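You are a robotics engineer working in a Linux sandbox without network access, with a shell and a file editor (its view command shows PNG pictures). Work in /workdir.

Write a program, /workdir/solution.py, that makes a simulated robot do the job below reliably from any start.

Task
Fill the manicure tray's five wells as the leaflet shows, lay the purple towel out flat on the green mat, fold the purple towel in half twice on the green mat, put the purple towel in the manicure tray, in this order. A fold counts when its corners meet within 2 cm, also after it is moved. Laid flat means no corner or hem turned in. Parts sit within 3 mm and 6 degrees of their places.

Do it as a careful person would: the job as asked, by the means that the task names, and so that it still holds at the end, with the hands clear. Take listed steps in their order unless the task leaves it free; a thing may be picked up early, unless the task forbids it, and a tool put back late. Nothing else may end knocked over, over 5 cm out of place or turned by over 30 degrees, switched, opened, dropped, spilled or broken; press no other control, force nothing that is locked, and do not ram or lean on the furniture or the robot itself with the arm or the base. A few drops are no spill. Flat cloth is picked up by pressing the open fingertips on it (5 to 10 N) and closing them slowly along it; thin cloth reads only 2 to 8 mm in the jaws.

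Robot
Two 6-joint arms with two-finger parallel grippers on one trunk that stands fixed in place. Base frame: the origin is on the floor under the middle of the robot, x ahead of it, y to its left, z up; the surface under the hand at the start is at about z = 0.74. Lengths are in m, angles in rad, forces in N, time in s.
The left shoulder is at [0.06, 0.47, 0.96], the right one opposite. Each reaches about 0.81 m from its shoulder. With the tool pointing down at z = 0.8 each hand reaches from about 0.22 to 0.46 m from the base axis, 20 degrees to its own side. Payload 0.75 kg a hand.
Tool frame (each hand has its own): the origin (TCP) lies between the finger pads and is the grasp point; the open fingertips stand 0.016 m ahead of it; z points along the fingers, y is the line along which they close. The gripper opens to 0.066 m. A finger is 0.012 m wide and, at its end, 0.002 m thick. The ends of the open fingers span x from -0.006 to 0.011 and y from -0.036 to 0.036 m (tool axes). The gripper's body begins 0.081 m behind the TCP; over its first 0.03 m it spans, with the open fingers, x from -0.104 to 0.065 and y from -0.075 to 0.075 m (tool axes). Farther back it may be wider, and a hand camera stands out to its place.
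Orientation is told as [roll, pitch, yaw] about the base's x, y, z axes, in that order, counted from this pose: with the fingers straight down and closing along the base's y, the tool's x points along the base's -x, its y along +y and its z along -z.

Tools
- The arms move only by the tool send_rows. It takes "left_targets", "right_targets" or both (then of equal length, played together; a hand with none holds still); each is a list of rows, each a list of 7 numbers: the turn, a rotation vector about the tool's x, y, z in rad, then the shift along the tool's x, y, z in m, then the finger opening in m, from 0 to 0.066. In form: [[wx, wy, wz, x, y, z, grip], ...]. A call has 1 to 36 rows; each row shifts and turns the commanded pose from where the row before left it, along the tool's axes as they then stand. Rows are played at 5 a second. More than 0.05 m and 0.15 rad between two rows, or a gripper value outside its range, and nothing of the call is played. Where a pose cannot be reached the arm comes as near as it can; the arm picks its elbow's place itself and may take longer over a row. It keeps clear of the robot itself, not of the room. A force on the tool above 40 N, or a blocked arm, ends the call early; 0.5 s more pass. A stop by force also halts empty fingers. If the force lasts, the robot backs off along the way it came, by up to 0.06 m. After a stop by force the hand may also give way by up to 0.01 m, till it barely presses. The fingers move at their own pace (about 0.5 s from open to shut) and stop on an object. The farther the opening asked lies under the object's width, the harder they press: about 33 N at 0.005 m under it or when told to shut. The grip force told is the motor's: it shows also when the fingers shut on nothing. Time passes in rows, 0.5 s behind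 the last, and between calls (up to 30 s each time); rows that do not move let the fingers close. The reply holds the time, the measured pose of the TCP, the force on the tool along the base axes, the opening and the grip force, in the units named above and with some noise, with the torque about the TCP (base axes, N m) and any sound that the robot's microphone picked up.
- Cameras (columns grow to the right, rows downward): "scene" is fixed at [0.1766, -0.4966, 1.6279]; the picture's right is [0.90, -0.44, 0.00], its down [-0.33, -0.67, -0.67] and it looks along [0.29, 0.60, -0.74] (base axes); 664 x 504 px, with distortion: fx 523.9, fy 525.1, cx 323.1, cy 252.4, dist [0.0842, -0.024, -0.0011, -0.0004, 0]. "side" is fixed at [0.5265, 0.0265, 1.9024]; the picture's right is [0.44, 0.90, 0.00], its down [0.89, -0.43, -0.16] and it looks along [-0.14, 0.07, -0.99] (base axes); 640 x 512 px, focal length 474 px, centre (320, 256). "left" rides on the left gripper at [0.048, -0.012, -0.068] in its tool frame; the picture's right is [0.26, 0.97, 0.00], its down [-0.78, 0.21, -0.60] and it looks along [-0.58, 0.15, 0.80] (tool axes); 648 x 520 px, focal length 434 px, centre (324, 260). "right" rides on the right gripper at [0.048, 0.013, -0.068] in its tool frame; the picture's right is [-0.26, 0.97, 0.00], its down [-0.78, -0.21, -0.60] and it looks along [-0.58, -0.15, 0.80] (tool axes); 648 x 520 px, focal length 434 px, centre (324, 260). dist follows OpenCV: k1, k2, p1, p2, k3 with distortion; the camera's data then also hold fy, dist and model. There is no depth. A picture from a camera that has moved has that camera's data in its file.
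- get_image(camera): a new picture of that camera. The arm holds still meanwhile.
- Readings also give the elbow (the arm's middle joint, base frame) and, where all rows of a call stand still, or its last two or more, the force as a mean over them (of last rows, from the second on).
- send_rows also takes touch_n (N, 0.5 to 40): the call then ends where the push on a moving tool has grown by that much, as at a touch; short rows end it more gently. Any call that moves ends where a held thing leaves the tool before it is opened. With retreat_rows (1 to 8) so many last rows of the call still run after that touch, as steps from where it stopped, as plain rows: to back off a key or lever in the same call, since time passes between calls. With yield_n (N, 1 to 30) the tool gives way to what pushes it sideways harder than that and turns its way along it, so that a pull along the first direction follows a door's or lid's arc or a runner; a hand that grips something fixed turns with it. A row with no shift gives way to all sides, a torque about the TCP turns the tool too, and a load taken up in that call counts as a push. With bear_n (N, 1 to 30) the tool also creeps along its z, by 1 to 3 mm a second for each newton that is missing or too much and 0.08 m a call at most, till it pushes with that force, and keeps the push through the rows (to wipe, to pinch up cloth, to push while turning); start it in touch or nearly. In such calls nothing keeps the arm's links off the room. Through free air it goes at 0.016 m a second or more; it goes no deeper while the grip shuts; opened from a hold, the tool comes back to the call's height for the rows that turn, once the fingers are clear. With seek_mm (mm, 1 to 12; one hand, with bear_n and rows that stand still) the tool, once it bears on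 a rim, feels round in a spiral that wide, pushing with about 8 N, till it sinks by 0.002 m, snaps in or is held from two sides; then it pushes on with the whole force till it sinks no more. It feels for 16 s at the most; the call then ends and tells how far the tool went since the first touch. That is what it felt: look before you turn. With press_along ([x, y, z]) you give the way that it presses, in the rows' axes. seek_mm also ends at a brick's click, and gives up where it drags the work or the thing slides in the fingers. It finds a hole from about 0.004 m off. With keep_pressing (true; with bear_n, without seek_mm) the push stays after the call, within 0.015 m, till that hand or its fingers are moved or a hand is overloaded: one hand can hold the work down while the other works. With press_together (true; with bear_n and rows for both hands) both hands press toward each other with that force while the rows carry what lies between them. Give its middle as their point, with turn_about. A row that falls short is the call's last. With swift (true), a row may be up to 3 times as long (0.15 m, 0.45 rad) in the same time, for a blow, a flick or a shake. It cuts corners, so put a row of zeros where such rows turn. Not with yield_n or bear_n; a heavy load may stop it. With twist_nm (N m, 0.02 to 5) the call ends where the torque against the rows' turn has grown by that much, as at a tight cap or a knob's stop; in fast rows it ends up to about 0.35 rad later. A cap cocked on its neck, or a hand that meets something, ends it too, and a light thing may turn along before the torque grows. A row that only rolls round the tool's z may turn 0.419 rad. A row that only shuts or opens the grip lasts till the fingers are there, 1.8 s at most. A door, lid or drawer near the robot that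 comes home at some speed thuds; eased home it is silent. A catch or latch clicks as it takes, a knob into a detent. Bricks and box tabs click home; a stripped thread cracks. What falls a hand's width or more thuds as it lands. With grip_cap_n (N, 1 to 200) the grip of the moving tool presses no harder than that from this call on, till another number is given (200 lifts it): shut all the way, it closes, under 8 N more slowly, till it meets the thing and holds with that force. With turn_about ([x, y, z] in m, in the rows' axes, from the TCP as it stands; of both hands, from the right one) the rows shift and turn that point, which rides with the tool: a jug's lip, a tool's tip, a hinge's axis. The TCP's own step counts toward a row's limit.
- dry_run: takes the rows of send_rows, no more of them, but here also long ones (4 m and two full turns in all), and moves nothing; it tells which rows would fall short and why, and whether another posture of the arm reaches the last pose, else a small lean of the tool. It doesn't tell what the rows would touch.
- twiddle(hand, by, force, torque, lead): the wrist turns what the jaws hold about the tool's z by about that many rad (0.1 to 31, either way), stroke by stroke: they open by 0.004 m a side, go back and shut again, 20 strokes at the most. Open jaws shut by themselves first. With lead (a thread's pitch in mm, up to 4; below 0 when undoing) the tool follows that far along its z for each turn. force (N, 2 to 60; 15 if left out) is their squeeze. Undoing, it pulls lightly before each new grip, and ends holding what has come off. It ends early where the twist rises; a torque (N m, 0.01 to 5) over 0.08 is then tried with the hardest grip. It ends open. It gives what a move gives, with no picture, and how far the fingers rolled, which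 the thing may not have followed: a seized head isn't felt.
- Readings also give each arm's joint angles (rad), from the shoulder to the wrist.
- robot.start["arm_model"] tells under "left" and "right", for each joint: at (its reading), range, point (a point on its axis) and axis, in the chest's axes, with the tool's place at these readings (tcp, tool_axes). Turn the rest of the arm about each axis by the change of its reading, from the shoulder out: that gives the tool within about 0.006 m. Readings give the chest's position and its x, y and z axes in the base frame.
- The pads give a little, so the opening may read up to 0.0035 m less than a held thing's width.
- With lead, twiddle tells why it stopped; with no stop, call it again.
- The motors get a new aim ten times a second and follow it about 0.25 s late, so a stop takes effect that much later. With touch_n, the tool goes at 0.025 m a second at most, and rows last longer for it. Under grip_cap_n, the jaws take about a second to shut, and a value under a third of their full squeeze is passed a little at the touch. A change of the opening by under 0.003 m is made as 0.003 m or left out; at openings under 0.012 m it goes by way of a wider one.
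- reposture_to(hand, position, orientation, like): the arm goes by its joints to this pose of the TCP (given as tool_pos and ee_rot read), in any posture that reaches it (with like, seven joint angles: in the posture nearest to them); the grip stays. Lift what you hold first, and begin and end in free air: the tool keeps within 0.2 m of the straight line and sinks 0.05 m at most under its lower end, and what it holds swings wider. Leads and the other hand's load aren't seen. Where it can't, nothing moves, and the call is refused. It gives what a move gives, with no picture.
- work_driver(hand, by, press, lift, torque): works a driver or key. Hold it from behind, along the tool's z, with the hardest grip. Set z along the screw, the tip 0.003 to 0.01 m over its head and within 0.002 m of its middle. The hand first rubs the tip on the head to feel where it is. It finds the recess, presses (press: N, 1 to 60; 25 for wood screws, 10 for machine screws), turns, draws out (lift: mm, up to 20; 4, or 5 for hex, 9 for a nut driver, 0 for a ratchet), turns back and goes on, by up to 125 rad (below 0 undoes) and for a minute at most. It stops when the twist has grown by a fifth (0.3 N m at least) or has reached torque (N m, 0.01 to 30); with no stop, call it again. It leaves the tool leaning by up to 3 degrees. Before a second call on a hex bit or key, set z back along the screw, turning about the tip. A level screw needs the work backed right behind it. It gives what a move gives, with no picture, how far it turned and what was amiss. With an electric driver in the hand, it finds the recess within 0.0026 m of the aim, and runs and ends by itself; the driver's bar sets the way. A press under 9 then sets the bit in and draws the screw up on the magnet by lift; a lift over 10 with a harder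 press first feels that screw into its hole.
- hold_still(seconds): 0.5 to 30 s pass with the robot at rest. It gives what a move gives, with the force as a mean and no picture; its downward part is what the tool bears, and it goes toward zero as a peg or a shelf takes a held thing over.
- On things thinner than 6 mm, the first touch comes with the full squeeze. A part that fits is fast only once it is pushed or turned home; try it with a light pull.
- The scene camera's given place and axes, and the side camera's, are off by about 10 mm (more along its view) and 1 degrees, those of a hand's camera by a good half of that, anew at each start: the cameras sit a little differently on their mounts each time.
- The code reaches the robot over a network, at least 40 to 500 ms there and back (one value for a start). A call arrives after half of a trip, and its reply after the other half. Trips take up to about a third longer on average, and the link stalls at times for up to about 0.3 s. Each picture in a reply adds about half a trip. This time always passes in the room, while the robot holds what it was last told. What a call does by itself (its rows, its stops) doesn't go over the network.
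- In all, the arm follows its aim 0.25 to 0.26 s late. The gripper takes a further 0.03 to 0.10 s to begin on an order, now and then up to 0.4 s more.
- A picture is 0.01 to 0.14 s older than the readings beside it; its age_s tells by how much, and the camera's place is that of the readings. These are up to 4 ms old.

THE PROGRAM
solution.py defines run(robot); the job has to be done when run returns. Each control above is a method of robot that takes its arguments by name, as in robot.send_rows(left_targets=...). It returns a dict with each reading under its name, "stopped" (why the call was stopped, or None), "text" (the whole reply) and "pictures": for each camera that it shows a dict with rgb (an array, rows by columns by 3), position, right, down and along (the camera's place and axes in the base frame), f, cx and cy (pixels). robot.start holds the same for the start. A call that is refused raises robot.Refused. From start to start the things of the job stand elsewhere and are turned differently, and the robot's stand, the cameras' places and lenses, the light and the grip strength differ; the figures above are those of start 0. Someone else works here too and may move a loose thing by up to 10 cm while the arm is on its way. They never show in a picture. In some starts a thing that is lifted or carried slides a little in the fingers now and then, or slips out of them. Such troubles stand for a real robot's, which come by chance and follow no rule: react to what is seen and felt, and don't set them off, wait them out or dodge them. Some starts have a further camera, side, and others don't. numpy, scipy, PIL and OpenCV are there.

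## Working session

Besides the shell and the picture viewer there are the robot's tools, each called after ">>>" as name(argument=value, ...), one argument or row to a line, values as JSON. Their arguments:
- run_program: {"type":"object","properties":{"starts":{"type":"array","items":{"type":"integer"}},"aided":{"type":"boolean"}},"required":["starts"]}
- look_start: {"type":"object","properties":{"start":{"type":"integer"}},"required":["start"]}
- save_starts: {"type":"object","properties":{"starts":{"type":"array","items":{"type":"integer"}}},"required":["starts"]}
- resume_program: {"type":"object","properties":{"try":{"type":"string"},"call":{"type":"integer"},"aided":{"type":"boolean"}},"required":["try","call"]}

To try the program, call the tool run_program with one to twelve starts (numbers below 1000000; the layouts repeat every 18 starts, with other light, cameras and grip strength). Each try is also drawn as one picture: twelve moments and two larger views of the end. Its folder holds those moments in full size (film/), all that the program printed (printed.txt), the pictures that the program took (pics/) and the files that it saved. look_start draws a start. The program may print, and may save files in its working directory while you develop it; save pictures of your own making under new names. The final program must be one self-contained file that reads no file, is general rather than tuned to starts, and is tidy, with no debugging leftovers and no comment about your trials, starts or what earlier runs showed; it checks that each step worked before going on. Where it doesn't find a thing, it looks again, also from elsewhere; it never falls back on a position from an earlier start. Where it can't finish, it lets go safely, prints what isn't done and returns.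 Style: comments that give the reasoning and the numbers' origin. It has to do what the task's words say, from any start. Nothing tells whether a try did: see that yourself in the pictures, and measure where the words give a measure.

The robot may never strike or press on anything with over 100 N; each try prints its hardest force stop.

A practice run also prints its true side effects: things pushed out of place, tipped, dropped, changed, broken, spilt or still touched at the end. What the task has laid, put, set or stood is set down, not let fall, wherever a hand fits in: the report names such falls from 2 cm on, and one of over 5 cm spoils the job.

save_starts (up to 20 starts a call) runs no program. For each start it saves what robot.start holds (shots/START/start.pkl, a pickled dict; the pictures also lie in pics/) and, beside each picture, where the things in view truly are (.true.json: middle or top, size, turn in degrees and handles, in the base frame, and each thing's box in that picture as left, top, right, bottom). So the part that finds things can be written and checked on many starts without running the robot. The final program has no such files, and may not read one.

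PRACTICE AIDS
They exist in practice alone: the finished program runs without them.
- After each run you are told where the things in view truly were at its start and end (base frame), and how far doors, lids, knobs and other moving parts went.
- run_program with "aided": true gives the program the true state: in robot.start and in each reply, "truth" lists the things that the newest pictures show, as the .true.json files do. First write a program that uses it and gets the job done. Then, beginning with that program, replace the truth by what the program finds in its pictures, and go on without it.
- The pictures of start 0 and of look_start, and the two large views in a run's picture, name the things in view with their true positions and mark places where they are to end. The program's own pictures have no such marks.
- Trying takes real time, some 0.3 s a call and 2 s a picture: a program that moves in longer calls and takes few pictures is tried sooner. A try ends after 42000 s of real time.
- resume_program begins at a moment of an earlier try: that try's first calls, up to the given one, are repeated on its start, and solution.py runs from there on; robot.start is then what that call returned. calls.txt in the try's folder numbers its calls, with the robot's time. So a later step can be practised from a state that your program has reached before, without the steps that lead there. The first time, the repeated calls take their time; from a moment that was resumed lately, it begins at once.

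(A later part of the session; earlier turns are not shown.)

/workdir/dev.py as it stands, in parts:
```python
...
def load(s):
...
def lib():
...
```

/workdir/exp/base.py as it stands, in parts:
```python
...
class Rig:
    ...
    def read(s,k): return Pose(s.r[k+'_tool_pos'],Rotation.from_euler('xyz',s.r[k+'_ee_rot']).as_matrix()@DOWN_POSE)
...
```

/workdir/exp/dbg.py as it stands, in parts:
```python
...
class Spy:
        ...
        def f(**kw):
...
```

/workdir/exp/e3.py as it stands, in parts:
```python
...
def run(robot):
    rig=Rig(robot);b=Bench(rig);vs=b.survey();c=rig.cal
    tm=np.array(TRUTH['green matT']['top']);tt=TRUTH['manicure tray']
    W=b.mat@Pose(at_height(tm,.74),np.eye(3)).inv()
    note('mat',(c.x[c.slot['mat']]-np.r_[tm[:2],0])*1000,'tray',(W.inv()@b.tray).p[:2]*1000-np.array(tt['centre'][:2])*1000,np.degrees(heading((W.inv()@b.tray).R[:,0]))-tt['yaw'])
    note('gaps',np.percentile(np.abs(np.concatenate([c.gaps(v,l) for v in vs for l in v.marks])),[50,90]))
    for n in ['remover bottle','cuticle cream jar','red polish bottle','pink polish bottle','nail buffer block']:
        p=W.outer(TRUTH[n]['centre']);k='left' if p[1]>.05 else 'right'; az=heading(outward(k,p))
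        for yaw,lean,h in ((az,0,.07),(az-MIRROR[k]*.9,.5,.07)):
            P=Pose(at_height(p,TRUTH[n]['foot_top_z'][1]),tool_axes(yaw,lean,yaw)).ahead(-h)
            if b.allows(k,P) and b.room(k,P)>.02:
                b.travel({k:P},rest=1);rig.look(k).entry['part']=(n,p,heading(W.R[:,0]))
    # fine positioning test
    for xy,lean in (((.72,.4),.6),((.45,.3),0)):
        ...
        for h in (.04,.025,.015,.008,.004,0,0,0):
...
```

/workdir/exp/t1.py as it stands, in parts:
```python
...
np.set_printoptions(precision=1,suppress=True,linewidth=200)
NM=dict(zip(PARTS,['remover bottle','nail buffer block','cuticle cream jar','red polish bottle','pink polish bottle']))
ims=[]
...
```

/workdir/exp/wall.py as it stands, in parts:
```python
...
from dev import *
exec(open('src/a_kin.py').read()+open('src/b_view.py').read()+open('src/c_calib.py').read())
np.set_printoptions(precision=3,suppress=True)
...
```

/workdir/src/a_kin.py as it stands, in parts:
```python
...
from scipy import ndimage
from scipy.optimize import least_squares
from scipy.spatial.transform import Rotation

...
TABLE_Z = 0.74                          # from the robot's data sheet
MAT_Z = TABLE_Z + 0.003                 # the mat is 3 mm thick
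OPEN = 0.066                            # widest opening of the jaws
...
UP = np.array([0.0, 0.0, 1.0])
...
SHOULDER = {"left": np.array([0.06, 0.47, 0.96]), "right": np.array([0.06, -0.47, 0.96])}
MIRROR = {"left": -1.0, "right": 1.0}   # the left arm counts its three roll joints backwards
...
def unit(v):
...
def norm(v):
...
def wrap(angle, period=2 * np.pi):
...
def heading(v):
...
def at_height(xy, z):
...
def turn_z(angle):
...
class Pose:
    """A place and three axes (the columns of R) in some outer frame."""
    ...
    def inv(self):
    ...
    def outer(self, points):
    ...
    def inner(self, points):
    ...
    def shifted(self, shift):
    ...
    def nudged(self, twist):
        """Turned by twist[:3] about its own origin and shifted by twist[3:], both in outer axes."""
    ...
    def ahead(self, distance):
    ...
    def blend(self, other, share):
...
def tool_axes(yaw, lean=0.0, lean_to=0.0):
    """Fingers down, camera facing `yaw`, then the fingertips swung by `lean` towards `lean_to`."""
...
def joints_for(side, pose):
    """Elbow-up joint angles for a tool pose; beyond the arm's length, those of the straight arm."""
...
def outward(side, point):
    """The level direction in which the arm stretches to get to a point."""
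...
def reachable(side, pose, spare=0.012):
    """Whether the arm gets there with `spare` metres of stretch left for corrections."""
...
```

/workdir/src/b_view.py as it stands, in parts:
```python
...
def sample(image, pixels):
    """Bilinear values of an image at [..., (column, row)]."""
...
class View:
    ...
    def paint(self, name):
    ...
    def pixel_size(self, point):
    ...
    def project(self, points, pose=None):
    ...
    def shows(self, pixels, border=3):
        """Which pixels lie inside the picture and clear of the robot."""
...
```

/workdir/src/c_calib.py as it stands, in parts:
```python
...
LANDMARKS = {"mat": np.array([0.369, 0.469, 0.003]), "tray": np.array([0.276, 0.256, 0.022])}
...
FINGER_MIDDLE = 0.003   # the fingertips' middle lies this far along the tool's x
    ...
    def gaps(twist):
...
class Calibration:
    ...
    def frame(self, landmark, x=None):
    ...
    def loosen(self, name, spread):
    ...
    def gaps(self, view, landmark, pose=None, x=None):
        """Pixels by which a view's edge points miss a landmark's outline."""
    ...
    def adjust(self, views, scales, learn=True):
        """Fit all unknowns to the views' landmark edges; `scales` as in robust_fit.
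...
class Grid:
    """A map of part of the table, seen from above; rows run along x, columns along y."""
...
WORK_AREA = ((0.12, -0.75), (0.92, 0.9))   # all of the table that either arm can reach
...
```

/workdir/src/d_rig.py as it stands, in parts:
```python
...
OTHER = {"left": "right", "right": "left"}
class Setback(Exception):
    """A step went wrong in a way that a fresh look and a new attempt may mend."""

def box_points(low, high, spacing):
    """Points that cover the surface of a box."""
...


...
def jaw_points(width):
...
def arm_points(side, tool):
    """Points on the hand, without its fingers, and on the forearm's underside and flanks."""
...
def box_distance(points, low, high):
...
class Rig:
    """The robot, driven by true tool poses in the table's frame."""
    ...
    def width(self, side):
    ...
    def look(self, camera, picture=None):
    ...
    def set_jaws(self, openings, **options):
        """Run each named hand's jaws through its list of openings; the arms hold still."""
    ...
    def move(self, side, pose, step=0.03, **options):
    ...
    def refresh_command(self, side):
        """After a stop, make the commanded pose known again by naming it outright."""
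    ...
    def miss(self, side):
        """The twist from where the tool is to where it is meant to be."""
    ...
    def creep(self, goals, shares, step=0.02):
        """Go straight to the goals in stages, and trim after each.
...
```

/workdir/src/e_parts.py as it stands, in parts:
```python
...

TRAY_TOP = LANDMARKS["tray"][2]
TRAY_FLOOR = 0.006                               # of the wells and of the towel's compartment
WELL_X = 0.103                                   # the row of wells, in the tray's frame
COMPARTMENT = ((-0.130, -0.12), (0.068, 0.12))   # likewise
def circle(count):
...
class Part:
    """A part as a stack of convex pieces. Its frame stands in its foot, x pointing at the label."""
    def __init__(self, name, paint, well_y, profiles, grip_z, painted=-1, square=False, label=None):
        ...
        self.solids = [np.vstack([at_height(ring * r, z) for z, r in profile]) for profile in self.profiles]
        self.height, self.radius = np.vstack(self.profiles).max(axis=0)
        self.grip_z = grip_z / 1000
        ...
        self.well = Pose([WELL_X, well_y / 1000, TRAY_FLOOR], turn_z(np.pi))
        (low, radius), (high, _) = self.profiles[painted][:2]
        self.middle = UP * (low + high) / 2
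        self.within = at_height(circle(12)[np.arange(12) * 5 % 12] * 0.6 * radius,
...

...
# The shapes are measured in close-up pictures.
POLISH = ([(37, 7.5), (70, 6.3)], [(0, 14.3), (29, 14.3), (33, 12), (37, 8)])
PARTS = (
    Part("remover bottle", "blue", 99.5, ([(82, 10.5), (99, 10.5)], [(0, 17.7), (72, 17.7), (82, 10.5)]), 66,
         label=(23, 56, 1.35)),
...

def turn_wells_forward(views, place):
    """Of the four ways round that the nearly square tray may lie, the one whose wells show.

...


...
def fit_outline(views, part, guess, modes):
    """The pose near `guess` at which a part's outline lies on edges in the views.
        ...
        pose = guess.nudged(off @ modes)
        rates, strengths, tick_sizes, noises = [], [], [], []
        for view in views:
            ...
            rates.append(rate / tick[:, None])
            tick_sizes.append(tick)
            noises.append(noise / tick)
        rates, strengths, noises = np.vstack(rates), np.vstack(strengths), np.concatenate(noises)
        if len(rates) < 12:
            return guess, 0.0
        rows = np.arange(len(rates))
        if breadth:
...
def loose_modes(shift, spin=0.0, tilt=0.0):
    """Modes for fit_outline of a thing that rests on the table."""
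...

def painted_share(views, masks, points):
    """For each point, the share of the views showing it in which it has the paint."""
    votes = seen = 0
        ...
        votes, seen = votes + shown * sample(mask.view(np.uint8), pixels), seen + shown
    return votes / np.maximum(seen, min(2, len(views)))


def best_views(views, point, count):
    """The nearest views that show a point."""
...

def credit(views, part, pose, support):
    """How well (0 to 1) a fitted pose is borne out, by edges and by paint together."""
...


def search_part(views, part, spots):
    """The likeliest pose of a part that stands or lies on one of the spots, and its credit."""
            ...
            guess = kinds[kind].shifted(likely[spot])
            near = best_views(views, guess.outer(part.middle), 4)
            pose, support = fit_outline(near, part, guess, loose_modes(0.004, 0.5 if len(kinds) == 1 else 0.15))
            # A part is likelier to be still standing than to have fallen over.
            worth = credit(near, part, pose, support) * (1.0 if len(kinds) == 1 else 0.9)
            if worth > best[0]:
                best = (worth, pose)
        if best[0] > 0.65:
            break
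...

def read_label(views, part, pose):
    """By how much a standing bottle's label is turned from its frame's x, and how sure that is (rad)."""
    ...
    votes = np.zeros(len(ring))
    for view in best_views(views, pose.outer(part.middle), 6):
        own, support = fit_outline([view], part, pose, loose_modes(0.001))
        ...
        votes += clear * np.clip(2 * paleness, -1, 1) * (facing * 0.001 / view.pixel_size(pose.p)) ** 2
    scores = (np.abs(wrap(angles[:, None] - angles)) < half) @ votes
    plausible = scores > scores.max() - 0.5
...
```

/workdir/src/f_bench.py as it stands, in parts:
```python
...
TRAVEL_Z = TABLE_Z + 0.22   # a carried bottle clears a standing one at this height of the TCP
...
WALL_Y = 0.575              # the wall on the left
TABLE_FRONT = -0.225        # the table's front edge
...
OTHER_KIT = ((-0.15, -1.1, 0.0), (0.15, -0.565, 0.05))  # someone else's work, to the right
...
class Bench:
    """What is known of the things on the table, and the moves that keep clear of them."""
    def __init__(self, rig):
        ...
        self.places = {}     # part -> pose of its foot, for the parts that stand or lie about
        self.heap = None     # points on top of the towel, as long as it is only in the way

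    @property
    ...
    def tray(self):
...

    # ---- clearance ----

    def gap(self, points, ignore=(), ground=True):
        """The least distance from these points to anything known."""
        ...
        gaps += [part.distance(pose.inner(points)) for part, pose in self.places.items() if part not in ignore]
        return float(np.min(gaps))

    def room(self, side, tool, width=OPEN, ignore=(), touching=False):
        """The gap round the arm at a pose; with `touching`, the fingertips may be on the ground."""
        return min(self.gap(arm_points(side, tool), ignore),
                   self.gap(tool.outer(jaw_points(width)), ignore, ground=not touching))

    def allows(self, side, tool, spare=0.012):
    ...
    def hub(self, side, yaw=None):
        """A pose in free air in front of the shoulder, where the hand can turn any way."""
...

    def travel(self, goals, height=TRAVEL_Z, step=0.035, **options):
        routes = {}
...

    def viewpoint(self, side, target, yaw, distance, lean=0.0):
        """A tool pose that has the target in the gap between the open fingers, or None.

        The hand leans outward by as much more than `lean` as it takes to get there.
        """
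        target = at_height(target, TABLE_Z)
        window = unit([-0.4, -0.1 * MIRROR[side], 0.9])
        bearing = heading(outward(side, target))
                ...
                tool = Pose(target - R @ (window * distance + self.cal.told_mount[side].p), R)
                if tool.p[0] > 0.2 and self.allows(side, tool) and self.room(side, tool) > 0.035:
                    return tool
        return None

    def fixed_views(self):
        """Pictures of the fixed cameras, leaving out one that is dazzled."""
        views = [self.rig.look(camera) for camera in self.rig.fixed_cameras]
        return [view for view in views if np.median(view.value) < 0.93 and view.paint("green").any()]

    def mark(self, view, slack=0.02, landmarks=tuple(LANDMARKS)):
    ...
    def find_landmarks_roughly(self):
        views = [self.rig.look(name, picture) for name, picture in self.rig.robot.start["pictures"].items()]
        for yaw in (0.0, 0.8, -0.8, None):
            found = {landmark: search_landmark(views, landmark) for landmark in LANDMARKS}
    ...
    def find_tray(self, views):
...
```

View /workdir/v/m.png

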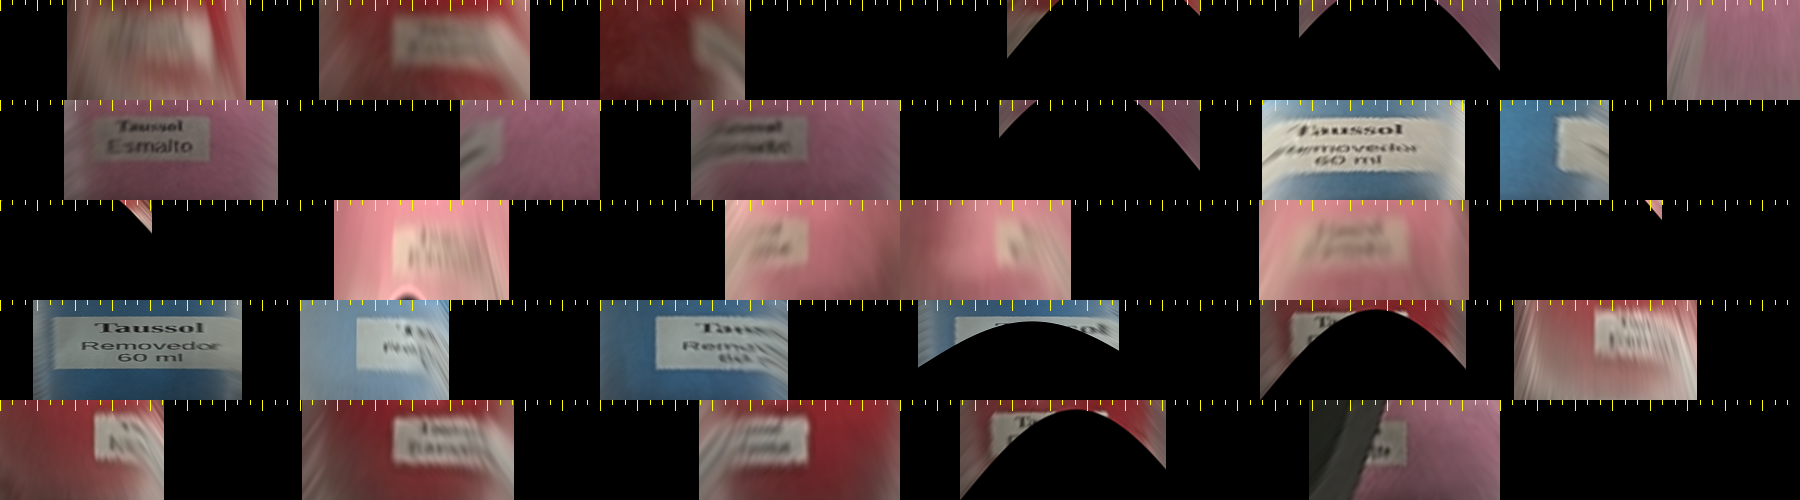

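```bash
cd /workdir && python3 - <<'E'
s=open('src/e_parts.py').read()
def rep(a,b):
    global s
    assert s.count(a)==1,(s.count(a),a)
    s=s.replace(a,b)
rep('''        (low, radius), (high, _) = self.profiles[painted][:2]
        self.middle''','''        heights, radii = self.profiles[painted].T
        radius, (low, high) = radii.max(), heights[radii == radii.max()]
        self.middle''')
a=s.index('POLISH = (');b=s.index('def turn_wells_forward')
s=s[:a]+'''REMOVER = ([(82, 10.5), (98, 10.5), (99, 9.7)], [(0, 17), (1, 17.8), (72, 17.8), (82, 10.5)])
JAR = ([(39.9, 19.3), (40, 19.3)], [(0, 22.1), (24, 22.6), (38, 22.6), (39.9, 20.8)])
POLISH = ([(37, 7.9), (69, 6.4), (70, 5.7)], [(0, 13.5), (1, 14.4), (29, 14.4), (37, 8)])
PARTS = (Part("remover bottle", "blue", 99.5, REMOVER, 66, label=(28, 60, 1.31)),
         Part("nail buffer", "orange", 49, ([(0, 12.3), (89.8, 12.3)],), 74, square=True),
         Part("cream jar", "mint", -3.5, JAR, 38, painted=0),
         Part("red polish", "red", -56.5, POLISH, 59, label=(14.5, 26, 0.80)),
         Part("pink polish", "pink", -103.5, POLISH, 59, label=(14.5, 26, 0.80)))


'''+s[b:]
rep('''        self.height, self.radius =''','''        self.skin = np.vstack([at_height(ring[::len(ring) // 8 or 1] * r, z) for profile in self.profiles
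                               for a, b in zip(profile, profile[1:]) for z, r in np.linspace(a, b, 3)])
        self.height, self.radius =''')
rep('''        rates, strengths, tick_sizes, noises = [], [], [], []''','''        rates, strengths, noises = [], [], []''')
rep('''            tick_sizes.append(tick)
''','')
a=s.index('def credit(');b=s.index('def search_part')
s=s[:a]+'''def upright(pose):
    return pose.R[2, 2] > 0.97


def fit_part(views, part, guesses, modes):
    """The best fit from several guesses, and its credit: how well (0 to 1) edges and paint bear it out."""
    pose, support = max((fit_outline(views, part, guess, modes) for guess in guesses), key=lambda fit: fit[1])
    views = [view for view in views if view.shows(view.project(pose.outer(part.within))).any()]
    if not views:
        return pose, support
    share = painted_share(views, [view.paint(part.paint) for view in views], pose.outer(part.within), 1)
    # A label, a cap or a glint may take up much of the paint, so the best spots count.
    return pose, support * min(1.0, np.sort(share)[-2:].mean() / 0.45)


def fit_resting(views, part, guess, shift):
    """Fit a part that stands or lies within about `shift` of a guess, turned any way."""
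    if not upright(guess):
        return fit_part(views, part, [guess], loose_modes(shift, 0.15, 0.1))
    spins = np.arange(5) * np.pi / 10 if part.square else [0.0]
    return fit_part(views, part, [Pose(guess.p, guess.R @ turn_z(spin)) for spin in spins],
                    loose_modes(shift, 0.12 * part.square))


'''+s[b:]
rep('''def painted_share(views, masks, points):
    """For each point, the share of the views showing it in which it has the paint."""''','''def painted_share(views, masks, points, fewest=2):
    """For each point, the share of the views showing it (`fewest` at least) in which it has the paint."""''')
rep('np.maximum(seen, min(2, len(views)))','np.maximum(seen, fewest)')
rep('''            near = best_views(views, guess.outer(part.middle), 4)
            pose, support = fit_outline(near, part, guess, loose_modes(0.004, 0.5 if len(kinds) == 1 else 0.15))
            # A part is likelier to be still standing than to have fallen over.
            worth = credit(near, part, pose, support) * (1.0 if len(kinds) == 1 else 0.9)
            if worth > best[0]:
                best = (worth, pose)
''','''            pose, credit = fit_resting(best_views(views, guess.outer(part.middle), 4), part, guess, 0.004)
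            credit *= 1.0 if upright(guess) else 0.9   # likelier to be standing than to have fallen over
            if credit > best[0]:
                best = (credit, pose)
''')
rep('''        rates, strengths, noises = np.vstack(rates), np.vstack(strengths), np.concatenate(noises)
        if len(rates) < 12:
            return guess, 0.0
''','''        if sum(map(len, rates)) < 12:
            return guess, 0.0
        rates, strengths, noises = np.vstack(rates), np.vstack(strengths), np.concatenate(noises)
''')
a=s.index('    for view in best_views(views, pose.outer(part.middle), 6):');b=s.index('    scores = (np.abs(wrap(angles[:, None]')
s=s[:a]+'''    # Three rows on the label, and one each just below and above it, where the paint runs all round.
    heights = np.r_[low + np.array([0.1, 0.5, 0.9]) * (high - low), low - 0.003, high + 0.002]
    for view in best_views(views, pose.outer(part.middle), 6):
        own, support = fit_outline([view], part, pose, loose_modes(0.001))
        pixels = view.project(own.outer([at_height(ring * part.radius, z) for z in heights]))
        facing = ring @ unit(own.inner(view.pose.p) - UP * high)[:2]
        # At a grazing angle the gloss makes the paint look as pale as the label.
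        clear = (facing > 0.33) & view.shows(pixels).all(axis=0) & (support > 0.45)
        clear &= sample(view.paint(part.paint).view(np.uint8), pixels[3:]).min(axis=0) > 0.5
        sat = sample(view.sat, pixels)
        paleness = 1 - sat[:3].mean(axis=0) / (0.6 * sat[3:].mean(axis=0) + 1e-3)
        votes += clear * np.clip(2 * paleness, -1, 1) * (facing * 0.001 / view.pixel_size(pose.p)) ** 2
'''+s[b:]
open('src/e_parts.py','w').write(s)

s=open('src/f_bench.py').read()
rep('''TRAY_TOP = LANDMARKS["tray"][2]
''','')
rep('''        self.heap = None     # points on top of the towel, as long as it is only in the way
''','''        self.loads = {}      # side -> (part, its pose in the tool's frame)
        self.heap = None     # search tree of points in the towel, as long as that is only in the way
''')
rep('''    # ---- clearance ----
''','''    def ground(self, xy):
        """The points of the table, the mat or the tray that lie at these places."""
        points = at_height(xy, TABLE_Z)
        for landmark, size in LANDMARKS.items():
            local = self.cal.frame(landmark).inner(points)[..., :2]
            points[..., 2] = np.where(np.all(np.abs(local) < size[:2] / 2, axis=-1), TABLE_Z + size[2], points[..., 2])
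        sunken = box_distance(self.tray.inner(points)[..., :2], *COMPARTMENT) < 0
        points[..., 2] = np.where(sunken, TABLE_Z + TRAY_FLOOR, points[..., 2])
        return points

    # ---- clearance ----
''')
rep('''        return float(np.min(gaps))
''','''        if self.heap is not None:   # soft, and known only by a hull that is too large
            gaps.append(0.004 + self.heap.query(points, distance_upper_bound=0.04)[0])
        return float(np.min(gaps))
''')
rep('''        return min(self.gap(arm_points(side, tool), ignore),
                   self.gap(tool.outer(jaw_points(width)), ignore, ground=not touching))
''','''        body, jaws = arm_points(side, tool), jaw_points(width)
        if side in self.loads and self.loads[side][0] not in ignore:
            part, held = self.loads[side]
            jaws = np.vstack([jaw_points(part.grip_width), held.outer(part.skin)])
        return min(self.gap(body, ignore), self.gap(tool.outer(jaws), ignore, ground=not touching))

    def apart(self, side, tool, other=None):
        """The gap between this arm at a pose and the other one, where it is or at `other`."""
        other = other or self.rig.aim[OTHER[side]]
        clouds = [np.vstack([arm_points(arm, pose), pose.outer(jaw_points(OPEN))])[::2]
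                  for arm, pose in ((side, tool), (OTHER[side], other))]
        return float(cdist(*clouds).min())
''')
rep('''    def travel(self, goals, height=TRAVEL_Z, step=0.035, **options):''','''    def low_height(self, side, goal):
        """The lowest travel height at which hand and load keep 2 cm from everything, or nearest to that."""
        def room(height):
            route = self.route(side, goal, height)[1:-1]
            between = [a.blend(b, share) for a, b in zip(route, route[1:]) for share in (0.25, 0.5, 0.75)]
            return min(0.02, *(self.room(side, pose) for pose in route + between))

        best = (-np.inf, None)
        for height in max(self.rig.aim[side].p[2], goal.p[2]) + np.array([0.0, 0.025, 0.05, 0.08, 0.12]):
            best = max(best, (round(room(height), 3), -height))
            if best[0] >= 0.02:
                break
        return -best[1]

    def travel(self, goals, height=TRAVEL_Z, step=0.035, **options):''')
rep('''    def viewpoint(self, side, target, yaw, distance, lean=0.0):''','''    def viewpoint(self, side, target, yaw, distance, lean=0.0, other=None):''')
rep('''        The hand leans outward by as much more than `lean` as it takes to get there.
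        """
        target = at_height(target, TABLE_Z)
''','''        The hand leans outward by as much more than `lean` as it takes to get there. It keeps
        away from the other hand, if that one's pose is given as `other`.
        """
''')
rep('''                if tool.p[0] > 0.2 and self.allows(side, tool) and self.room(side, tool) > 0.035:
''','''                if (tool.p[0] > 0.2 and self.allows(side, tool) and self.room(side, tool) > 0.035
                        and (other is None or self.apart(side, tool, other) > 0.07)):
''')
rep('''    def fixed_views(self):
        """Pictures of the fixed cameras, leaving out one that is dazzled."""
        views = [self.rig.look(camera) for camera in self.rig.fixed_cameras]
''','''    def fixed_views(self, pictures=None):
        """Pictures of the fixed cameras, leaving out one that is dazzled."""
        views = [self.rig.look(camera, pictures and pictures[camera]) for camera in self.rig.fixed_cameras]
''')
rep('''        views = [self.rig.look(name, picture) for name, picture in self.rig.robot.start["pictures"].items()]
''','''        pictures = self.rig.robot.start["pictures"]
        views = [self.rig.look(side, pictures[side]) for side in SHOULDER] + self.fixed_views(pictures)
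''')
s+='''
    def register(self, views):
        """Refine the poses of fresh views by the landmarks' edges. Tells whether the tray is where it was."""
        for view in views:
            self.mark(view, 0.12, ["tray"])
            self.mark(view, 0.02, ["mat"])
        misses = [np.abs(self.cal.gaps(view, "tray")) * view.pixel_size(self.tray.p)
                  for view in views if "tray" in view.marks]
        in_place = not misses or np.mean(np.concatenate(misses) < 0.005) > 0.7
        if not in_place:
            for view in views:
                view.marks.pop("tray", None)
        self.cal.loosen("tray", [0.001, 0.001, 0.004])   # it is light, and a part going in may nudge it
        self.cal.adjust(views, [12, 6, 3, 2, 1.5])
        return in_place

    def sweep(self):
        """Registered pictures of the whole workplace from several sides; follows the tray if it has moved."""
        views = []
        for spot_left, spot_right, yaw in (((0.1, 0.42), (-0.05, -0.05), 0.5), ((-0.12, 0.45), (-0.1, -0.35), -0.4),
                                           ((-0.08, 0.15), (0.0, -0.35), 1.2), ((0.05, 0.42), (-0.1, -0.3), 0.1)):
            self.travel({side: self.viewpoint(side, self.mat.outer([*spot, 0]), yaw * MIRROR[side], 0.4) or self.hub(side)
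                         for side, spot in (("left", spot_left), ("right", spot_right)) if side not in self.loads}, rest=1)
            views += [self.rig.look(side) for side in SHOULDER if side not in self.loads]
        views += self.fixed_views()
        if not self.register(views):
            self.find_tray(views)
            for view in views:
                self.mark(view, 0.05)
            self.cal.adjust(views, [40, 25, 15, 8, 5, 3, 2, 1.5])
        return views

    def find_heap(self, views):
        """Note where the towel is: in the places that look purple from all sides."""
        spots = Grid(*WORK_AREA, 0.01).xy.reshape(-1, 2)
        masks = [ndimage.binary_fill_holes(view.paint("purple")) for view in views]
        inside = []
        for z in TABLE_Z + np.arange(0.005, 0.1, 0.01):
            spots = spots[painted_share(views, masks, at_height(spots, z), 3) > 0.85]
            inside += list(at_height(spots, z))
        self.heap = cKDTree(inside) if inside else None
'''
open('src/f_bench.py','w').write(s)

s=open('src/a_kin.py').read()
rep('from scipy.optimize import least_squares\n','from scipy.spatial import cKDTree\nfrom scipy.spatial.distance import cdist\n')
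open('src/a_kin.py','w').write(s)
E
cat > src/g_filling.py <<'E'


# ======================================================================================
# Step 1: filling the wells
# ======================================================================================

# The grasps that are weighed: from which side of the part the hand comes, and how far it leans
# from the part's axis. The strong leans reach far wells and stand a fallen part up again.
BEARINGS = np.arange(24) * np.pi / 12
LEANS = np.array([0.0, 0.2, 0.4, 0.55, 0.7, 0.82, -0.2, -0.4, -0.55, -0.7, -0.82, -0.97])
PAD = np.array([FINGER_MIDDLE, 0.0, 0.008])   # the point of the tool that goes on the part's axis
APPROACH = 0.065                              # the last stretch to a grasp runs along the fingers
PART_GRIP = 22                                # N; firm, and yet kind to thin plastic and foam
SURE = 0.5                                    # credit above which a fit is believed; empty ground gets under 0.4


def grasp_on(part, bearing, lean):
    """A tool pose in the part's frame."""
    R = tool_axes(bearing, lean, bearing)
    return Pose(UP * (part.grip_z - PAD[2]) - R @ PAD, R)


class Filling:
    """Brings the five parts into their wells, by way of the mat where one grasp will not do."""

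    def __init__(self, bench):
        self.bench, self.rig = bench, bench.rig
        self.label_known = set()

    def well(self, part):
        return self.bench.tray @ part.well

    def run(self, views):
        self.find_parts(views, PARTS)
        for part in PARTS:
            self.seat(part)

    def seat(self, part):
        """Move a part, in as many goes as it takes, until it is seen in its well."""
        for _ in range(14):
            try:
                side = next(iter(self.bench.loads), None)
                if side is None:
                    if self.seated(part, self.locate(part)):
                        return
                    side = self.pick(part)
                self.put(side, part)
            except Setback as setback:
                print(f"{part.name}: {setback}")
                self.recover()
        raise Failure(f"the {part.name} could not be put in its well")

    def seated(self, part, pose):
        # The task allows 3 mm and 6 degrees; the well itself holds a part closer than that.
        off = self.well(part).inv() @ pose
        return norm(off.p[:2]) < 0.003 and off.p[2] < 0.003 and off.R[2, 2] > np.cos(0.1)

    def recover(self):
        for side in SHOULDER:
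            if side in self.bench.loads and not self.holds(side):
                part, held = self.bench.loads.pop(side)
                self.bench.places[part] = Pose(self.bench.ground((self.rig.tool(side) @ held).p), np.eye(3))
                self.label_known.discard(part)
            rise = 0.025 if side in self.bench.loads else max(0.0, TRAVEL_Z - self.rig.aim[side].p[2])
            self.rig.move(side, self.rig.aim[side].shifted(UP * rise), 0.02)
            self.rig.refresh_command(side)
            if side not in self.bench.loads:
                self.rig.set_jaws({side: [OPEN]})

    def holds(self, side):
        return self.rig.width(side) > 0.006

    # ---- finding ----

    def find_parts(self, views, parts):
        self.bench.find_heap(views)
        spots = self.bench.ground(Grid(*WORK_AREA, 0.005).xy.reshape(-1, 2))
        local = self.bench.mat.inner(spots)
        spots = spots[(local[:, 0] > TABLE_FRONT - 0.02) & (local[:, 1] < WALL_Y) & (local[:, 1] > OTHER_KIT[1][1])]
        for part in parts:
            pose, credit = search_part(views, part, spots)
            self.bench.places.pop(part, None)
            self.label_known.discard(part)
            if credit > 0.35:
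                self.bench.places[part] = pose

    def nearer_arm(self, point):
        return min(SHOULDER, key=lambda side: norm(point - SHOULDER[side]))

    def close_view(self, point, offsets, distance=0.2):
        """A picture of a point from near by, turned from the arm's own direction by one of the offsets."""
        side = self.nearer_arm(point)
        for farther in (0.0, 0.04, 0.09, 0.16):
            for offset in offsets:
                tool = self.bench.viewpoint(side, point, heading(outward(side, point)) + offset, distance + farther,
                                            lean=0.35 * np.cos(offset))
                if tool:
                    self.make_way(side, tool)
                    self.bench.travel({side: tool}, self.bench.low_height(side, tool), rest=1)
                    return [self.rig.look(side)]
        return []

    def make_way(self, side, tool):
        other = OTHER[side]
        if self.bench.apart(side, tool) < 0.15 or MIRROR[other] * self.rig.aim[other].p[1] > -0.2:
            self.bench.travel({other: self.bench.hub(other)})

    def locate(self, part):
        """The part's pose from close up. If it is not where it was, the whole bench is searched."""
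        for search in range(3):
            if search or part not in self.bench.places:
                self.find_parts(self.bench.sweep(), PARTS if search < 2 else [part])
            guess = self.bench.places.get(part)
            if guess is None:
                continue
            middle = guess.outer(UP * part.height / 2)
            views = self.close_view(middle, (0.8, 0.4, 0.0)) + self.close_view(middle, (-0.8, -0.4, 1.4))
            if not self.bench.register(views) and not search:
                continue
            pose, credit = fit_resting(views, part, guess, 0.003)
            tilted, tilted_credit = fit_part(views, part, [pose], loose_modes(0.003, 0.1, 0.15))
            if tilted_credit > credit + 0.15 and tilted.R[2, 2] < np.cos(0.08):
                pose, credit = tilted, tilted_credit
            if credit > SURE:
                if part.label and upright(pose) and not self.seated(part, pose):
                    pose = self.turn_to_label(views, part, pose)
                self.bench.places[part] = pose
                return pose
        raise Setback("it is nowhere to be seen")

    def turn_to_label(self, views, part, pose):
        """The pose with its x axis on the label; looks from more sides until an edge of that shows."""
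        middle = pose.outer(UP * part.height / 2)
        angle, doubt = read_label(views, part, pose)
        for offsets in ((2.3, 2.0, 1.7), (-2.3, -2.0, -1.7)):
            if doubt < 0.06:
                break
            views = views + self.close_view(middle, offsets)
            angle, doubt = read_label(views, part, pose)
        if doubt < 0.06 or part not in self.label_known:
            pose = Pose(pose.p, pose.R @ turn_z(angle))
        if doubt < 0.06:
            self.label_known.add(part)
        return pose

    # ---- planning ----

    def rate(self, side, part, pose, grasp):
        """How good a grasp is with the part at a pose; minus infinity if it cannot be had."""
        tool = pose @ grasp
        before = tool.ahead(-APPROACH)
        if abs(tool.R[2, 1]) > 0.2 or tool.R[2, 2] > -0.5:   # jaws must close level, and come from above
            return -np.inf
        if not all(reachable(side, stop, 0.02) for stop in (tool, before, tool.shifted(UP * 0.08))):
            return -np.inf
        if not self.bench.allows(side, tool):
            return -np.inf
        stops = (tool, tool.ahead(-0.02), tool.shifted(UP * 0.025), before)
        body = self.bench.gap(np.vstack([arm_points(side, stop) for stop in stops[::3]]), [part])
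        jaws = self.bench.gap(np.vstack([stop.outer(jaw_points(part.grip_width + 0.01)) for stop in stops]),
                              [part, "tray"], ground=False)
        if body < 0.004 or jaws < 0.001:
            return -np.inf
        q = joints_for(side, tool)
        lean = np.arccos(-tool.R[2, 2].clip(-1, 1))
        return (min(body / 0.02, 1) + 1.5 * min(jaws / 0.012, 1) - 0.6 * lean ** 2 - 0.03 * q[5] ** 2 - 0.1 * q[3] ** 2
                + 0.3 * reachable(side, tool, 0.045))

    def ratings(self, side, part, pose):
        """`rate` for all bearings (rows) and leans (columns)."""
        table = np.full((len(BEARINGS), len(LEANS)), -np.inf)
        if norm(pose.p - SHOULDER[side]) < 0.8:
            for i in range(0, len(BEARINGS), len(BEARINGS) // 4 if part.square else 1):
                table[i] = [self.rate(side, part, pose, grasp_on(part, BEARINGS[i], lean)) for lean in LEANS]
        return table

    def stages(self, part):
        """Free spots on the mat, where both arms reach, for setting a part down in between."""
        mat = self.bench.mat
        spots = [at_height(xy, MAT_Z) for xy in Grid((0.34, -0.04), (0.52, 0.21), 0.04).xy.reshape(-1, 2)]
        spots = [spot for spot in spots if np.all(np.abs(mat.inner(spot))[:2] < LANDMARKS["mat"][:2] / 2 - 0.035)]
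        spots.sort(key=lambda spot: norm(spot[:2] - [0.38, 0.1])
                   - 4 * min(0.07, self.bench.gap(spot + 0.03 * at_height(circle(8), 1), [part], ground=False)))
        return [Pose(spot, np.eye(3)) for spot in spots[:1] + spots[2:8:5]]

    def plan(self, part, now):
        """Given each arm's ratings of the grasps as things are: (side, index of the grasp, where to put it)."""
        def best_move(tables, pose, there, spins):
            """The best (worth, side, index, goal) with the part turned at `pose` by one of the spins."""
            moves = [(-np.inf,)]
            for side in tables:
                for spin in spins:
                    total = tables[side] + np.roll(there[side], -spin, axis=0)
                    moves.append((total.max(), side, np.unravel_index(total.argmax(), total.shape),
                                  Pose(pose.p, pose.R @ turn_z(BEARINGS[spin]))))
            return max(moves, key=lambda move: move[0])

        count = len(BEARINGS)
        well = self.well(part)
        at_well = {side: self.ratings(side, part, well) for side in SHOULDER}
        alike = range(0, count, count if part.label else count // 4 if part.square else 1)
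        best = best_move(now, well, at_well, alike)
        for stage in self.stages(part):
            if best[0] > max(table.max() for table in now.values()) + at_well["left"].max() - 1.0:
                break
            at_stage = {side: self.ratings(side, part, stage) for side in SHOULDER}
            for spin in range(count):
                first = best_move(now, stage, at_stage, [spin])
                onward = best_move({side: np.roll(at_stage[side], -spin, axis=0) for side in SHOULDER},
                                   well, at_well, alike)[0]
                # A stage adds two ratings of 2.8 at best, and the handling counts against it. One
                # from which the well is not to be had yet is still better than none.
                best = max(best, (first[0] + max(onward, -10) - 6.3, *first[1:]), key=lambda move: move[0])
        if best[0] == -np.inf:
            raise Setback("no way to take hold of it was found")
        return best[1:]

    def opening_at(self, part, tool):
        """The widest opening that leaves the fingers clear of the neighbours."""
        for opening in np.linspace(OPEN, part.grip_width + 0.008, 7):
            jaws = np.vstack([tool.ahead(-back).outer(jaw_points(opening)) for back in (0, 0.015, 0.03)])
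            if self.bench.gap(jaws, [part, "tray"], ground=False) > min(0.008, (opening - part.grip_width) / 2):
                break
        return opening

    # ---- handling ----

    def pick(self, part):
        bench, rig = self.bench, self.rig
        pose = bench.places[part]
        side, (i, j), _ = self.plan(part, {side: self.ratings(side, part, pose) for side in SHOULDER})
        tool = pose @ grasp_on(part, BEARINGS[i], LEANS[j])
        start = tool.ahead(-APPROACH - max(0.0, part.height - part.grip_z - 0.01)).shifted(UP * 0.015)
        self.make_way(side, tool)
        bench.travel({side: start}, bench.low_height(side, start))
        # Someone may have moved the part meanwhile, so look before and after going down round it.
        rig.creep({side: start.blend(tool, 0.3)}, [1.0])
        self.expect(side, part, pose)
        rig.set_jaws({side: [self.opening_at(part, tool)]})
        rig.creep({side: tool}, [0.45, 0.8, 1.0])
        self.expect(side, part, pose)
        rig.set_jaws({side: [0.0]}, grip_cap_n=PART_GRIP)
        # The jaws centre the part between them and square it up.
        held = rig.tool(side).inv() @ bench.places.pop(part)
        bench.loads[side] = (part, held.shifted([0, -held.outer(UP * part.grip_z)[1], 0]))
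        if not self.holds(side):
            raise Setback("the jaws closed on nothing")
        rig.trim[side][5] = max(rig.trim[side][5], 0.0) + 0.008   # friction now works the other way
        rig.move(side, tool.shifted(UP * 0.03), 0.015)
        return side

    def expect(self, side, part, pose):
        seen, credit = fit_part([self.rig.look(side)], part, [pose], loose_modes(0.002, 0.03))
        if credit < 0.4 or norm(seen.p - pose.p) > 0.006:
            raise Setback("it is no longer where it was")

    def watch_post(self, side, tool, point):
        """Where the other hand sees a held part from, as nearly across the holding hand's view as it can."""
        other = OTHER[side]
        bearing = heading(outward(other, point))
        for distance in np.arange(0.24, 0.8, 0.04):
            post = self.bench.viewpoint(other, point, bearing, distance, lean=0.6, other=tool)
            if post:
                return post
        return self.bench.hub(other, bearing)

    def measure_hold(self, side, looseness=1.0):
        """See with both hand cameras how the part sits in the jaws. Returns its pose."""
        if not self.holds(side):
            raise Setback("it slipped out of the fingers")
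        part, held = self.bench.loads[side]
        views = [self.rig.look(camera) for camera in SHOULDER]
        if not self.bench.register(views):
            self.rig.move(side, self.rig.aim[side].shifted(UP * 0.03))
            self.find_parts(self.bench.sweep(), [other for other in PARTS if other is not part])
            raise Setback("the tray is no longer where it was")
        tool = self.rig.tool(side)
        guess = tool @ held
        x, y, z = tool.R.T
        pivot = guess.p - tool.outer(PAD)
        # It can slide and swing in the plane of the jaws, and hardly otherwise.
        modes = [np.r_[0, 0, 0, shift] for shift in (0.004 * looseness * x, 0.001 * y, 0.004 * looseness * z)]
        modes += [np.r_[swing, np.cross(swing, pivot)] for swing in (0.012 * x, 0.08 * looseness * y, 0.012 * z)]
        if not part.square:   # a turn about its own axis does not show
            modes = [mode - np.r_[guess.R[:, 2] * (mode[:3] @ guess.R[:, 2]), 0, 0, 0] for mode in modes]
        pose, credit = fit_part(views, part, [guess], modes)
        if credit < SURE:
            guesses = [guess.nudged(swing * modes[4] / looseness).shifted(-UP * drop)
                       for swing in (0, -2.5, 2.5, -5, 5) for drop in (0.0, 0.008, 0.016)]
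            pose, credit = fit_part(views, part, guesses, modes)
        if credit > 0.4:
            self.bench.loads[side] = (part, tool.inv() @ pose)
        return tool @ self.bench.loads[side][1]

    def put(self, side, part):
        """Carry the held part to its well, or to a stage on the way, and set it down there."""
        bench, rig = self.bench, self.rig

        def above(height):
            return (self.well(part) @ within if in_well else goal).shifted(UP * height) @ bench.loads[side][1].inv()

        likeness = np.array([[np.trace(grasp_on(part, bearing, lean).R @ bench.loads[side][1].R) for lean in LEANS]
                             for bearing in BEARINGS])
        goal = self.plan(part, {side: np.where(likeness == likeness.max(), 0.0, -np.inf)})[2]
        within = self.well(part).inv() @ goal
        in_well = norm(within.p) < 1e-3
        brim = TRAY_TOP - TRAY_FLOOR if in_well else 0.0
        start = above(brim + 0.045)
        self.make_way(side, start)
        bench.travel({side: start}, bench.low_height(side, start), step=0.025)
        bench.travel({OTHER[side]: self.watch_post(side, above(brim + 0.02), goal.p + UP * 0.04)})
        rig.creep({side: above(brim + 0.03)}, [1.0])
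        self.measure_hold(side)
        if in_well:
            rig.creep({side: above(brim + 0.014)}, [0.5, 1.0])
            self.measure_hold(side, 0.4)
        rig.creep({side: above(brim + 0.003)}, [0.5, 1.0], 0.01)
        if in_well:
            rig.move(side, above(brim - 0.008), 0.004)
            if rig.miss(side)[5] < -0.005:
                raise Setback("it came down on the brim of its well")
        # The joints are soft: a command 4 mm too deep sets the part down with a few newtons.
        rig.move(side, above(-0.004), 0.004, rest=1)
        pose = self.measure_hold(side) if in_well else rig.tool(side) @ bench.loads[side][1]
        if in_well and (pose.p - goal.p)[2] > 0.006:
            raise Setback("it did not go down into its well")
        self.release(side, Pose(at_height(pose.p, goal.p[2]), turn_z(heading(pose.R[:, 0]))))

    def release(self, side, pose):
        part, _ = self.bench.loads.pop(side)
        self.bench.places[part] = pose
        tool = self.rig.aim[side]
        self.rig.set_jaws({side: [part.grip_width + 0.004, self.opening_at(part, tool)]})
        self.rig.trim[side][5] += 0.008
        self.rig.move(side, tool.ahead(-APPROACH - max(0.0, part.height - part.grip_z - 0.01)), 0.012)
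        self.rig.move(side, self.rig.aim[side].shifted(UP * 0.03), grips={side: OPEN})
E
python3 - <<'E'
s=open('/workdir/src/d_rig.py').read()
s=s.replace('''def box_points(''','''class Failure(Exception):
    """The job cannot be finished."""


def box_points(''',1)
open('/workdir/src/d_rig.py','w').write(s)
E
python3 - < exp/t1.py
cat > exp/t3.py <<'E'
from dev import *
import time
G={};exec(lib(),G);globals().update(G)
np.set_printoptions(precision=2,suppress=True,linewidth=200)
NM=dict(zip(PARTS,['remover bottle','nail buffer block','cuticle cream jar','red polish bottle','pink polish bottle']))
for s in range(18):
    st,T=load(s)
    class R: start=st
    rig=Rig(R);b=Bench(rig);f=Filling(b);t=time.time()
    if any(n not in T for n in NM.values()): print(s,'missing');continue
    tr=T['manicure tray'];rig.cal.put('mat',np.r_[T['green matT']['top'][:2],0]);rig.cal.put('tray',np.r_[tr['centre'][:2],np.radians(tr['yaw'])])
    for p in PARTS:b.places[p]=Pose(at_height(T[NM[p]]['centre'],.74),turn_z(np.radians(T[NM[p]]['yaw']-90)))
    out=''
    for p in PARTS:
        out+=' |'+p.name[:3]
        for k in range(3):
            now={k:f.ratings(k,p,b.places[p]) for k in SHOULDER}
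            try: side,(i,j),goal=f.plan(p,now)
            except Setback: out+=' FAIL(%.1f,%.1f)'%(max(x.max() for x in now.values()),f.ratings('left',p,f.well(p)).max());break
            out+=' %s%.1f(%.1f,%.1f)'%(side[0],LEANS[j],now[side][i,j],f.rate(side,p,goal,grasp_on(p,BEARINGS[i],LEANS[j])));b.places[p]=goal
            if f.seated(p,goal):break
        b.places[p]=f.well(p)
    print(s,out,'%.0fs'%(time.time()-t))
E
python3 - < exp/t3.py
```

```text
005_start3 remover bottle [-0.7  0.3  0.6] up 1.0 cr 0.91 t 0.5 | [-0.9 -2.2  0.7] 0.99 lab -9+-39 lab 47+-180 false ['0.22', '0.15']
005_start3 nail buffer block [ 0.9 -0.1  0. ] up 1.0 cr 0.99 t 1.5 | [ 0.9  0.5 -1.7] 0.91 yaw [ 0.3 -0.9]false ['0.22', '0.14']
005_start3 cuticle cream jar [0.1 1.5 1.2] up 1.0 cr 0.71 t 0.5 | [-0.3  1.2 -0.4] 0.61 false ['0.18', '0.29']
005_start3 red polish bottle [ 0.   0.1 -0.2] up 1.0 cr 0.80 t 0.5 | [-0.4  0.3 -3. ] 0.93 lab -5+-11 lab -20+-180 false ['0.19', '0.16']
005_start3 pink polish bottle [ 0.3 -1.8 -1. ] up 1.0 cr 0.93 t 0.3 | [-1.2 -0.5 -0.8] 0.75 lab -2+-2 lab 36+-180 false ['0.09', '0.01']
005_start9 remover bottle [-0.3 -0.2 -0.4] up 1.0 cr 0.94 t 0.5 | [-0.5 -0.3 -1.9] 0.91 lab 3+-5 lab 104+-180 false ['0.15', '0.25']
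005_start9 nail buffer block [ 0.6 -1.   0.2] up 1.0 cr 0.96 t 1.4 | [-0.1 -0.4 -0.4] 0.98 yaw [-1.7  0.3]false ['0.17', '0.10']
005_start9 cuticle cream jar [0.8 1.2 0.6] up 1.0 cr 0.78 t 0.3 | [0.4 0.7 0. ] 0.66 false ['0.18', '0.30']
005_start9 red polish bottle [-0.6  1.1  0.3] up 1.0 cr 0.79 t 0.4 | [-0.9  0.1 -2.3] 0.93 lab 2+-3 lab -139+-180 false ['0.14', '0.12']
005_start9 pink polish bottle [-0.1 -0.2 -0. ] up 1.0 cr 0.97 t 0.4 | [0.1 0.5 0. ] 0.82 lab 0+-2 lab -116+-180 false ['0.20', '0.11']
005_start15 remover bottle [-1.1  0.1 -1. ] up 1.0 cr 0.86 t 0.5 | [-1.8  0.  -0.6] 0.97 lab -0+-2 lab -127+-180 false ['0.21', '0.29']
005_start15 nail buffer block [-0.4  0.4 -0.3] up 1.0 cr 0.95 t 1.3 | [-0.5  0.7 -1.5] 0.90 yaw [ 1.2 -1.2]false ['0.37', '0.41']
005_start15 cuticle cream jar [-0.5  0.7  0.5] up 1.0 cr 0.77 t 0.4 | [-1.  -0.6  1. ] 0.62 false ['0.19', '0.26']
005_start15 red polish bottle [-0.1  0.3 -0.4] up 1.0 cr 0.84 t 0.5 | [-0.8  0.6 -1. ] 0.95 lab 1+-1 lab -76+-180 false ['0.18', '0.34']
005_start15 pink polish bottle [-0.7 -0.1 -0.6] up 1.0 cr 0.97 t 0.4 | [-0.9 -0.2 -1. ] 0.97 lab -2+-2 lab 53+-180 false ['0.14', '0.21']
0  |rem l-0.2(2.8,2.6) |nai r0.4(2.7,2.7) l-0.4(2.7,2.6) |cre l-0.2(2.7,2.7) |red l0.0(2.8,2.8) |pin r0.4(2.7,2.7) l0.0(2.8,2.8) 8s
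1  |rem l0.4(2.6,2.4) |nai r-0.6(2.6,2.4) l0.2(2.8,2.8) |cre l0.0(2.8,2.8) |red l0.0(2.7,2.7) |pin r0.6(2.5,2.6) l0.0(2.8,2.8) 9s
2  |rem l-0.6(2.6,2.4) |nai r-0.7(2.5,2.3) l0.6(2.5,1.8) |cre l-0.6(2.6,2.2) |red l0.6(2.4,2.6) |pin r0.4(2.5,2.7) l0.6(2.6,2.6) 7s
3  |rem l-0.2(2.8,2.7) l0.8(2.2,2.4) |nai r0.4(2.6,2.7) l0.8(2.2,1.6) |cre l-0.7(2.5,0.9) |red l0.7(2.0,2.2) |pin r0.4(2.6,2.7) l0.7(2.3,2.2) 12s
4  |rem l0.0(2.8,2.8) l-0.7(2.5,2.0) |nai l0.8(2.1,1.5) |cre l-0.7(2.5,1.5) |red l-0.8(2.3,2.2) |pin l0.0(2.8,2.8) l0.7(2.3,2.2) 9s
5  |rem l-0.4(2.7,2.5) |nai r0.6(2.5,2.6) l0.4(2.6,1.9) |cre l-0.4(2.7,2.5) |red l-0.4(2.6,2.6) |pin r-0.6(2.6,2.4) l0.4(2.7,2.7) 8s
6  |rem l-0.4(2.7,2.6) |nai r-0.6(2.6,2.5) l0.2(2.8,1.9) |cre l-0.4(2.7,2.6) |red l-0.2(2.7,2.6) |pin r-0.4(2.7,2.5) l0.2(2.8,2.8) 8s
7  |rem l-0.4(2.7,2.5) |nai r0.4(2.6,2.7) l-0.6(2.6,2.2) |cre l-0.4(2.7,2.6) |red l-0.2(2.7,2.6) |pin r-0.4(2.7,2.5) l0.2(2.8,2.8) 9s
8  |rem l0.8(2.1,2.4) |nai r-0.6(2.6,2.4) l0.8(2.1,1.5) |cre l-0.7(2.5,1.5) |red l-0.6(2.5,2.1) |pin r-0.6(2.6,2.4) l0.8(2.2,2.2) 7s
9  |rem l-0.4(2.7,2.7) |nai r0.6(2.5,2.6) l-0.2(2.8,1.6) |cre l0.0(2.8,2.8) l0.0(2.8,2.8) l0.0(2.8,2.8) |red l0.6(2.4,2.3) |pin r-0.6(2.6,2.4) l0.0(2.8,2.8) l0.0(2.8,2.8) 13s
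10  |rem l-0.6(2.6,2.4) |nai r0.4(2.7,2.4) l0.6(2.5,1.8) |cre l-0.6(2.6,2.2) |red l-0.6(2.6,2.4) |pin r0.6(2.3,2.6) l0.6(2.6,2.6) 7s
11  |rem l0.0(2.8,2.8) l0.6(2.6,2.6) |nai l0.7(2.5,1.7) |cre l-0.7(2.5,1.8) |red l-0.6(2.6,2.4) |pin r0.4(2.7,2.7) l0.6(2.6,2.3) 8s
12  |rem l-0.2(2.7,2.7) |nai r-0.6(2.6,2.4) l0.0(2.8,2.1) |cre l-0.4(2.6,1.7) |red l-0.6(2.6,2.4) |pin r0.4(2.7,2.4) l0.0(2.8,2.8) l0.0(2.8,2.8) 8s
13  |rem l-0.2(2.8,2.8) l0.2(2.8,2.8) |nai r0.4(2.6,2.7) l0.0(2.8,2.8) |cre l0.0(2.8,2.8) |red l0.0(2.8,2.8) |pin r0.4(2.6,2.7) l0.0(2.8,2.8) 12s
14  |rem l-0.7(2.3,2.0) |nai r-0.6(2.6,2.5) l0.6(2.5,1.5) |cre l0.8(2.1,1.9) |red l0.6(2.4,2.3) |pin r-0.4(2.7,2.5) l0.6(2.6,2.3) 7s
15  |rem l0.0(2.8,2.8) |nai r0.4(2.7,2.7) l0.0(2.8,2.7) |cre l0.0(2.8,2.7) |red l0.0(2.7,2.8) |pin r0.4(2.6,2.7) l-0.4(2.7,2.6) 11s
16  |rem l0.6(2.4,2.6) |nai r-0.6(2.6,2.4) l0.6(2.5,1.8) |cre l-0.6(2.6,2.5) |red l0.4(2.5,2.7) |pin r-0.6(2.6,2.4) l0.4(2.7,2.7) 9s
17  |rem l-0.2(2.8,2.6) |nai r0.2(2.8,2.8) l-0.2(2.8,2.4) |cre l-0.4(2.7,2.6) |red l-0.2(2.8,2.6) |pin r0.4(2.6,2.7) l0.2(2.7,2.8) 10s
```

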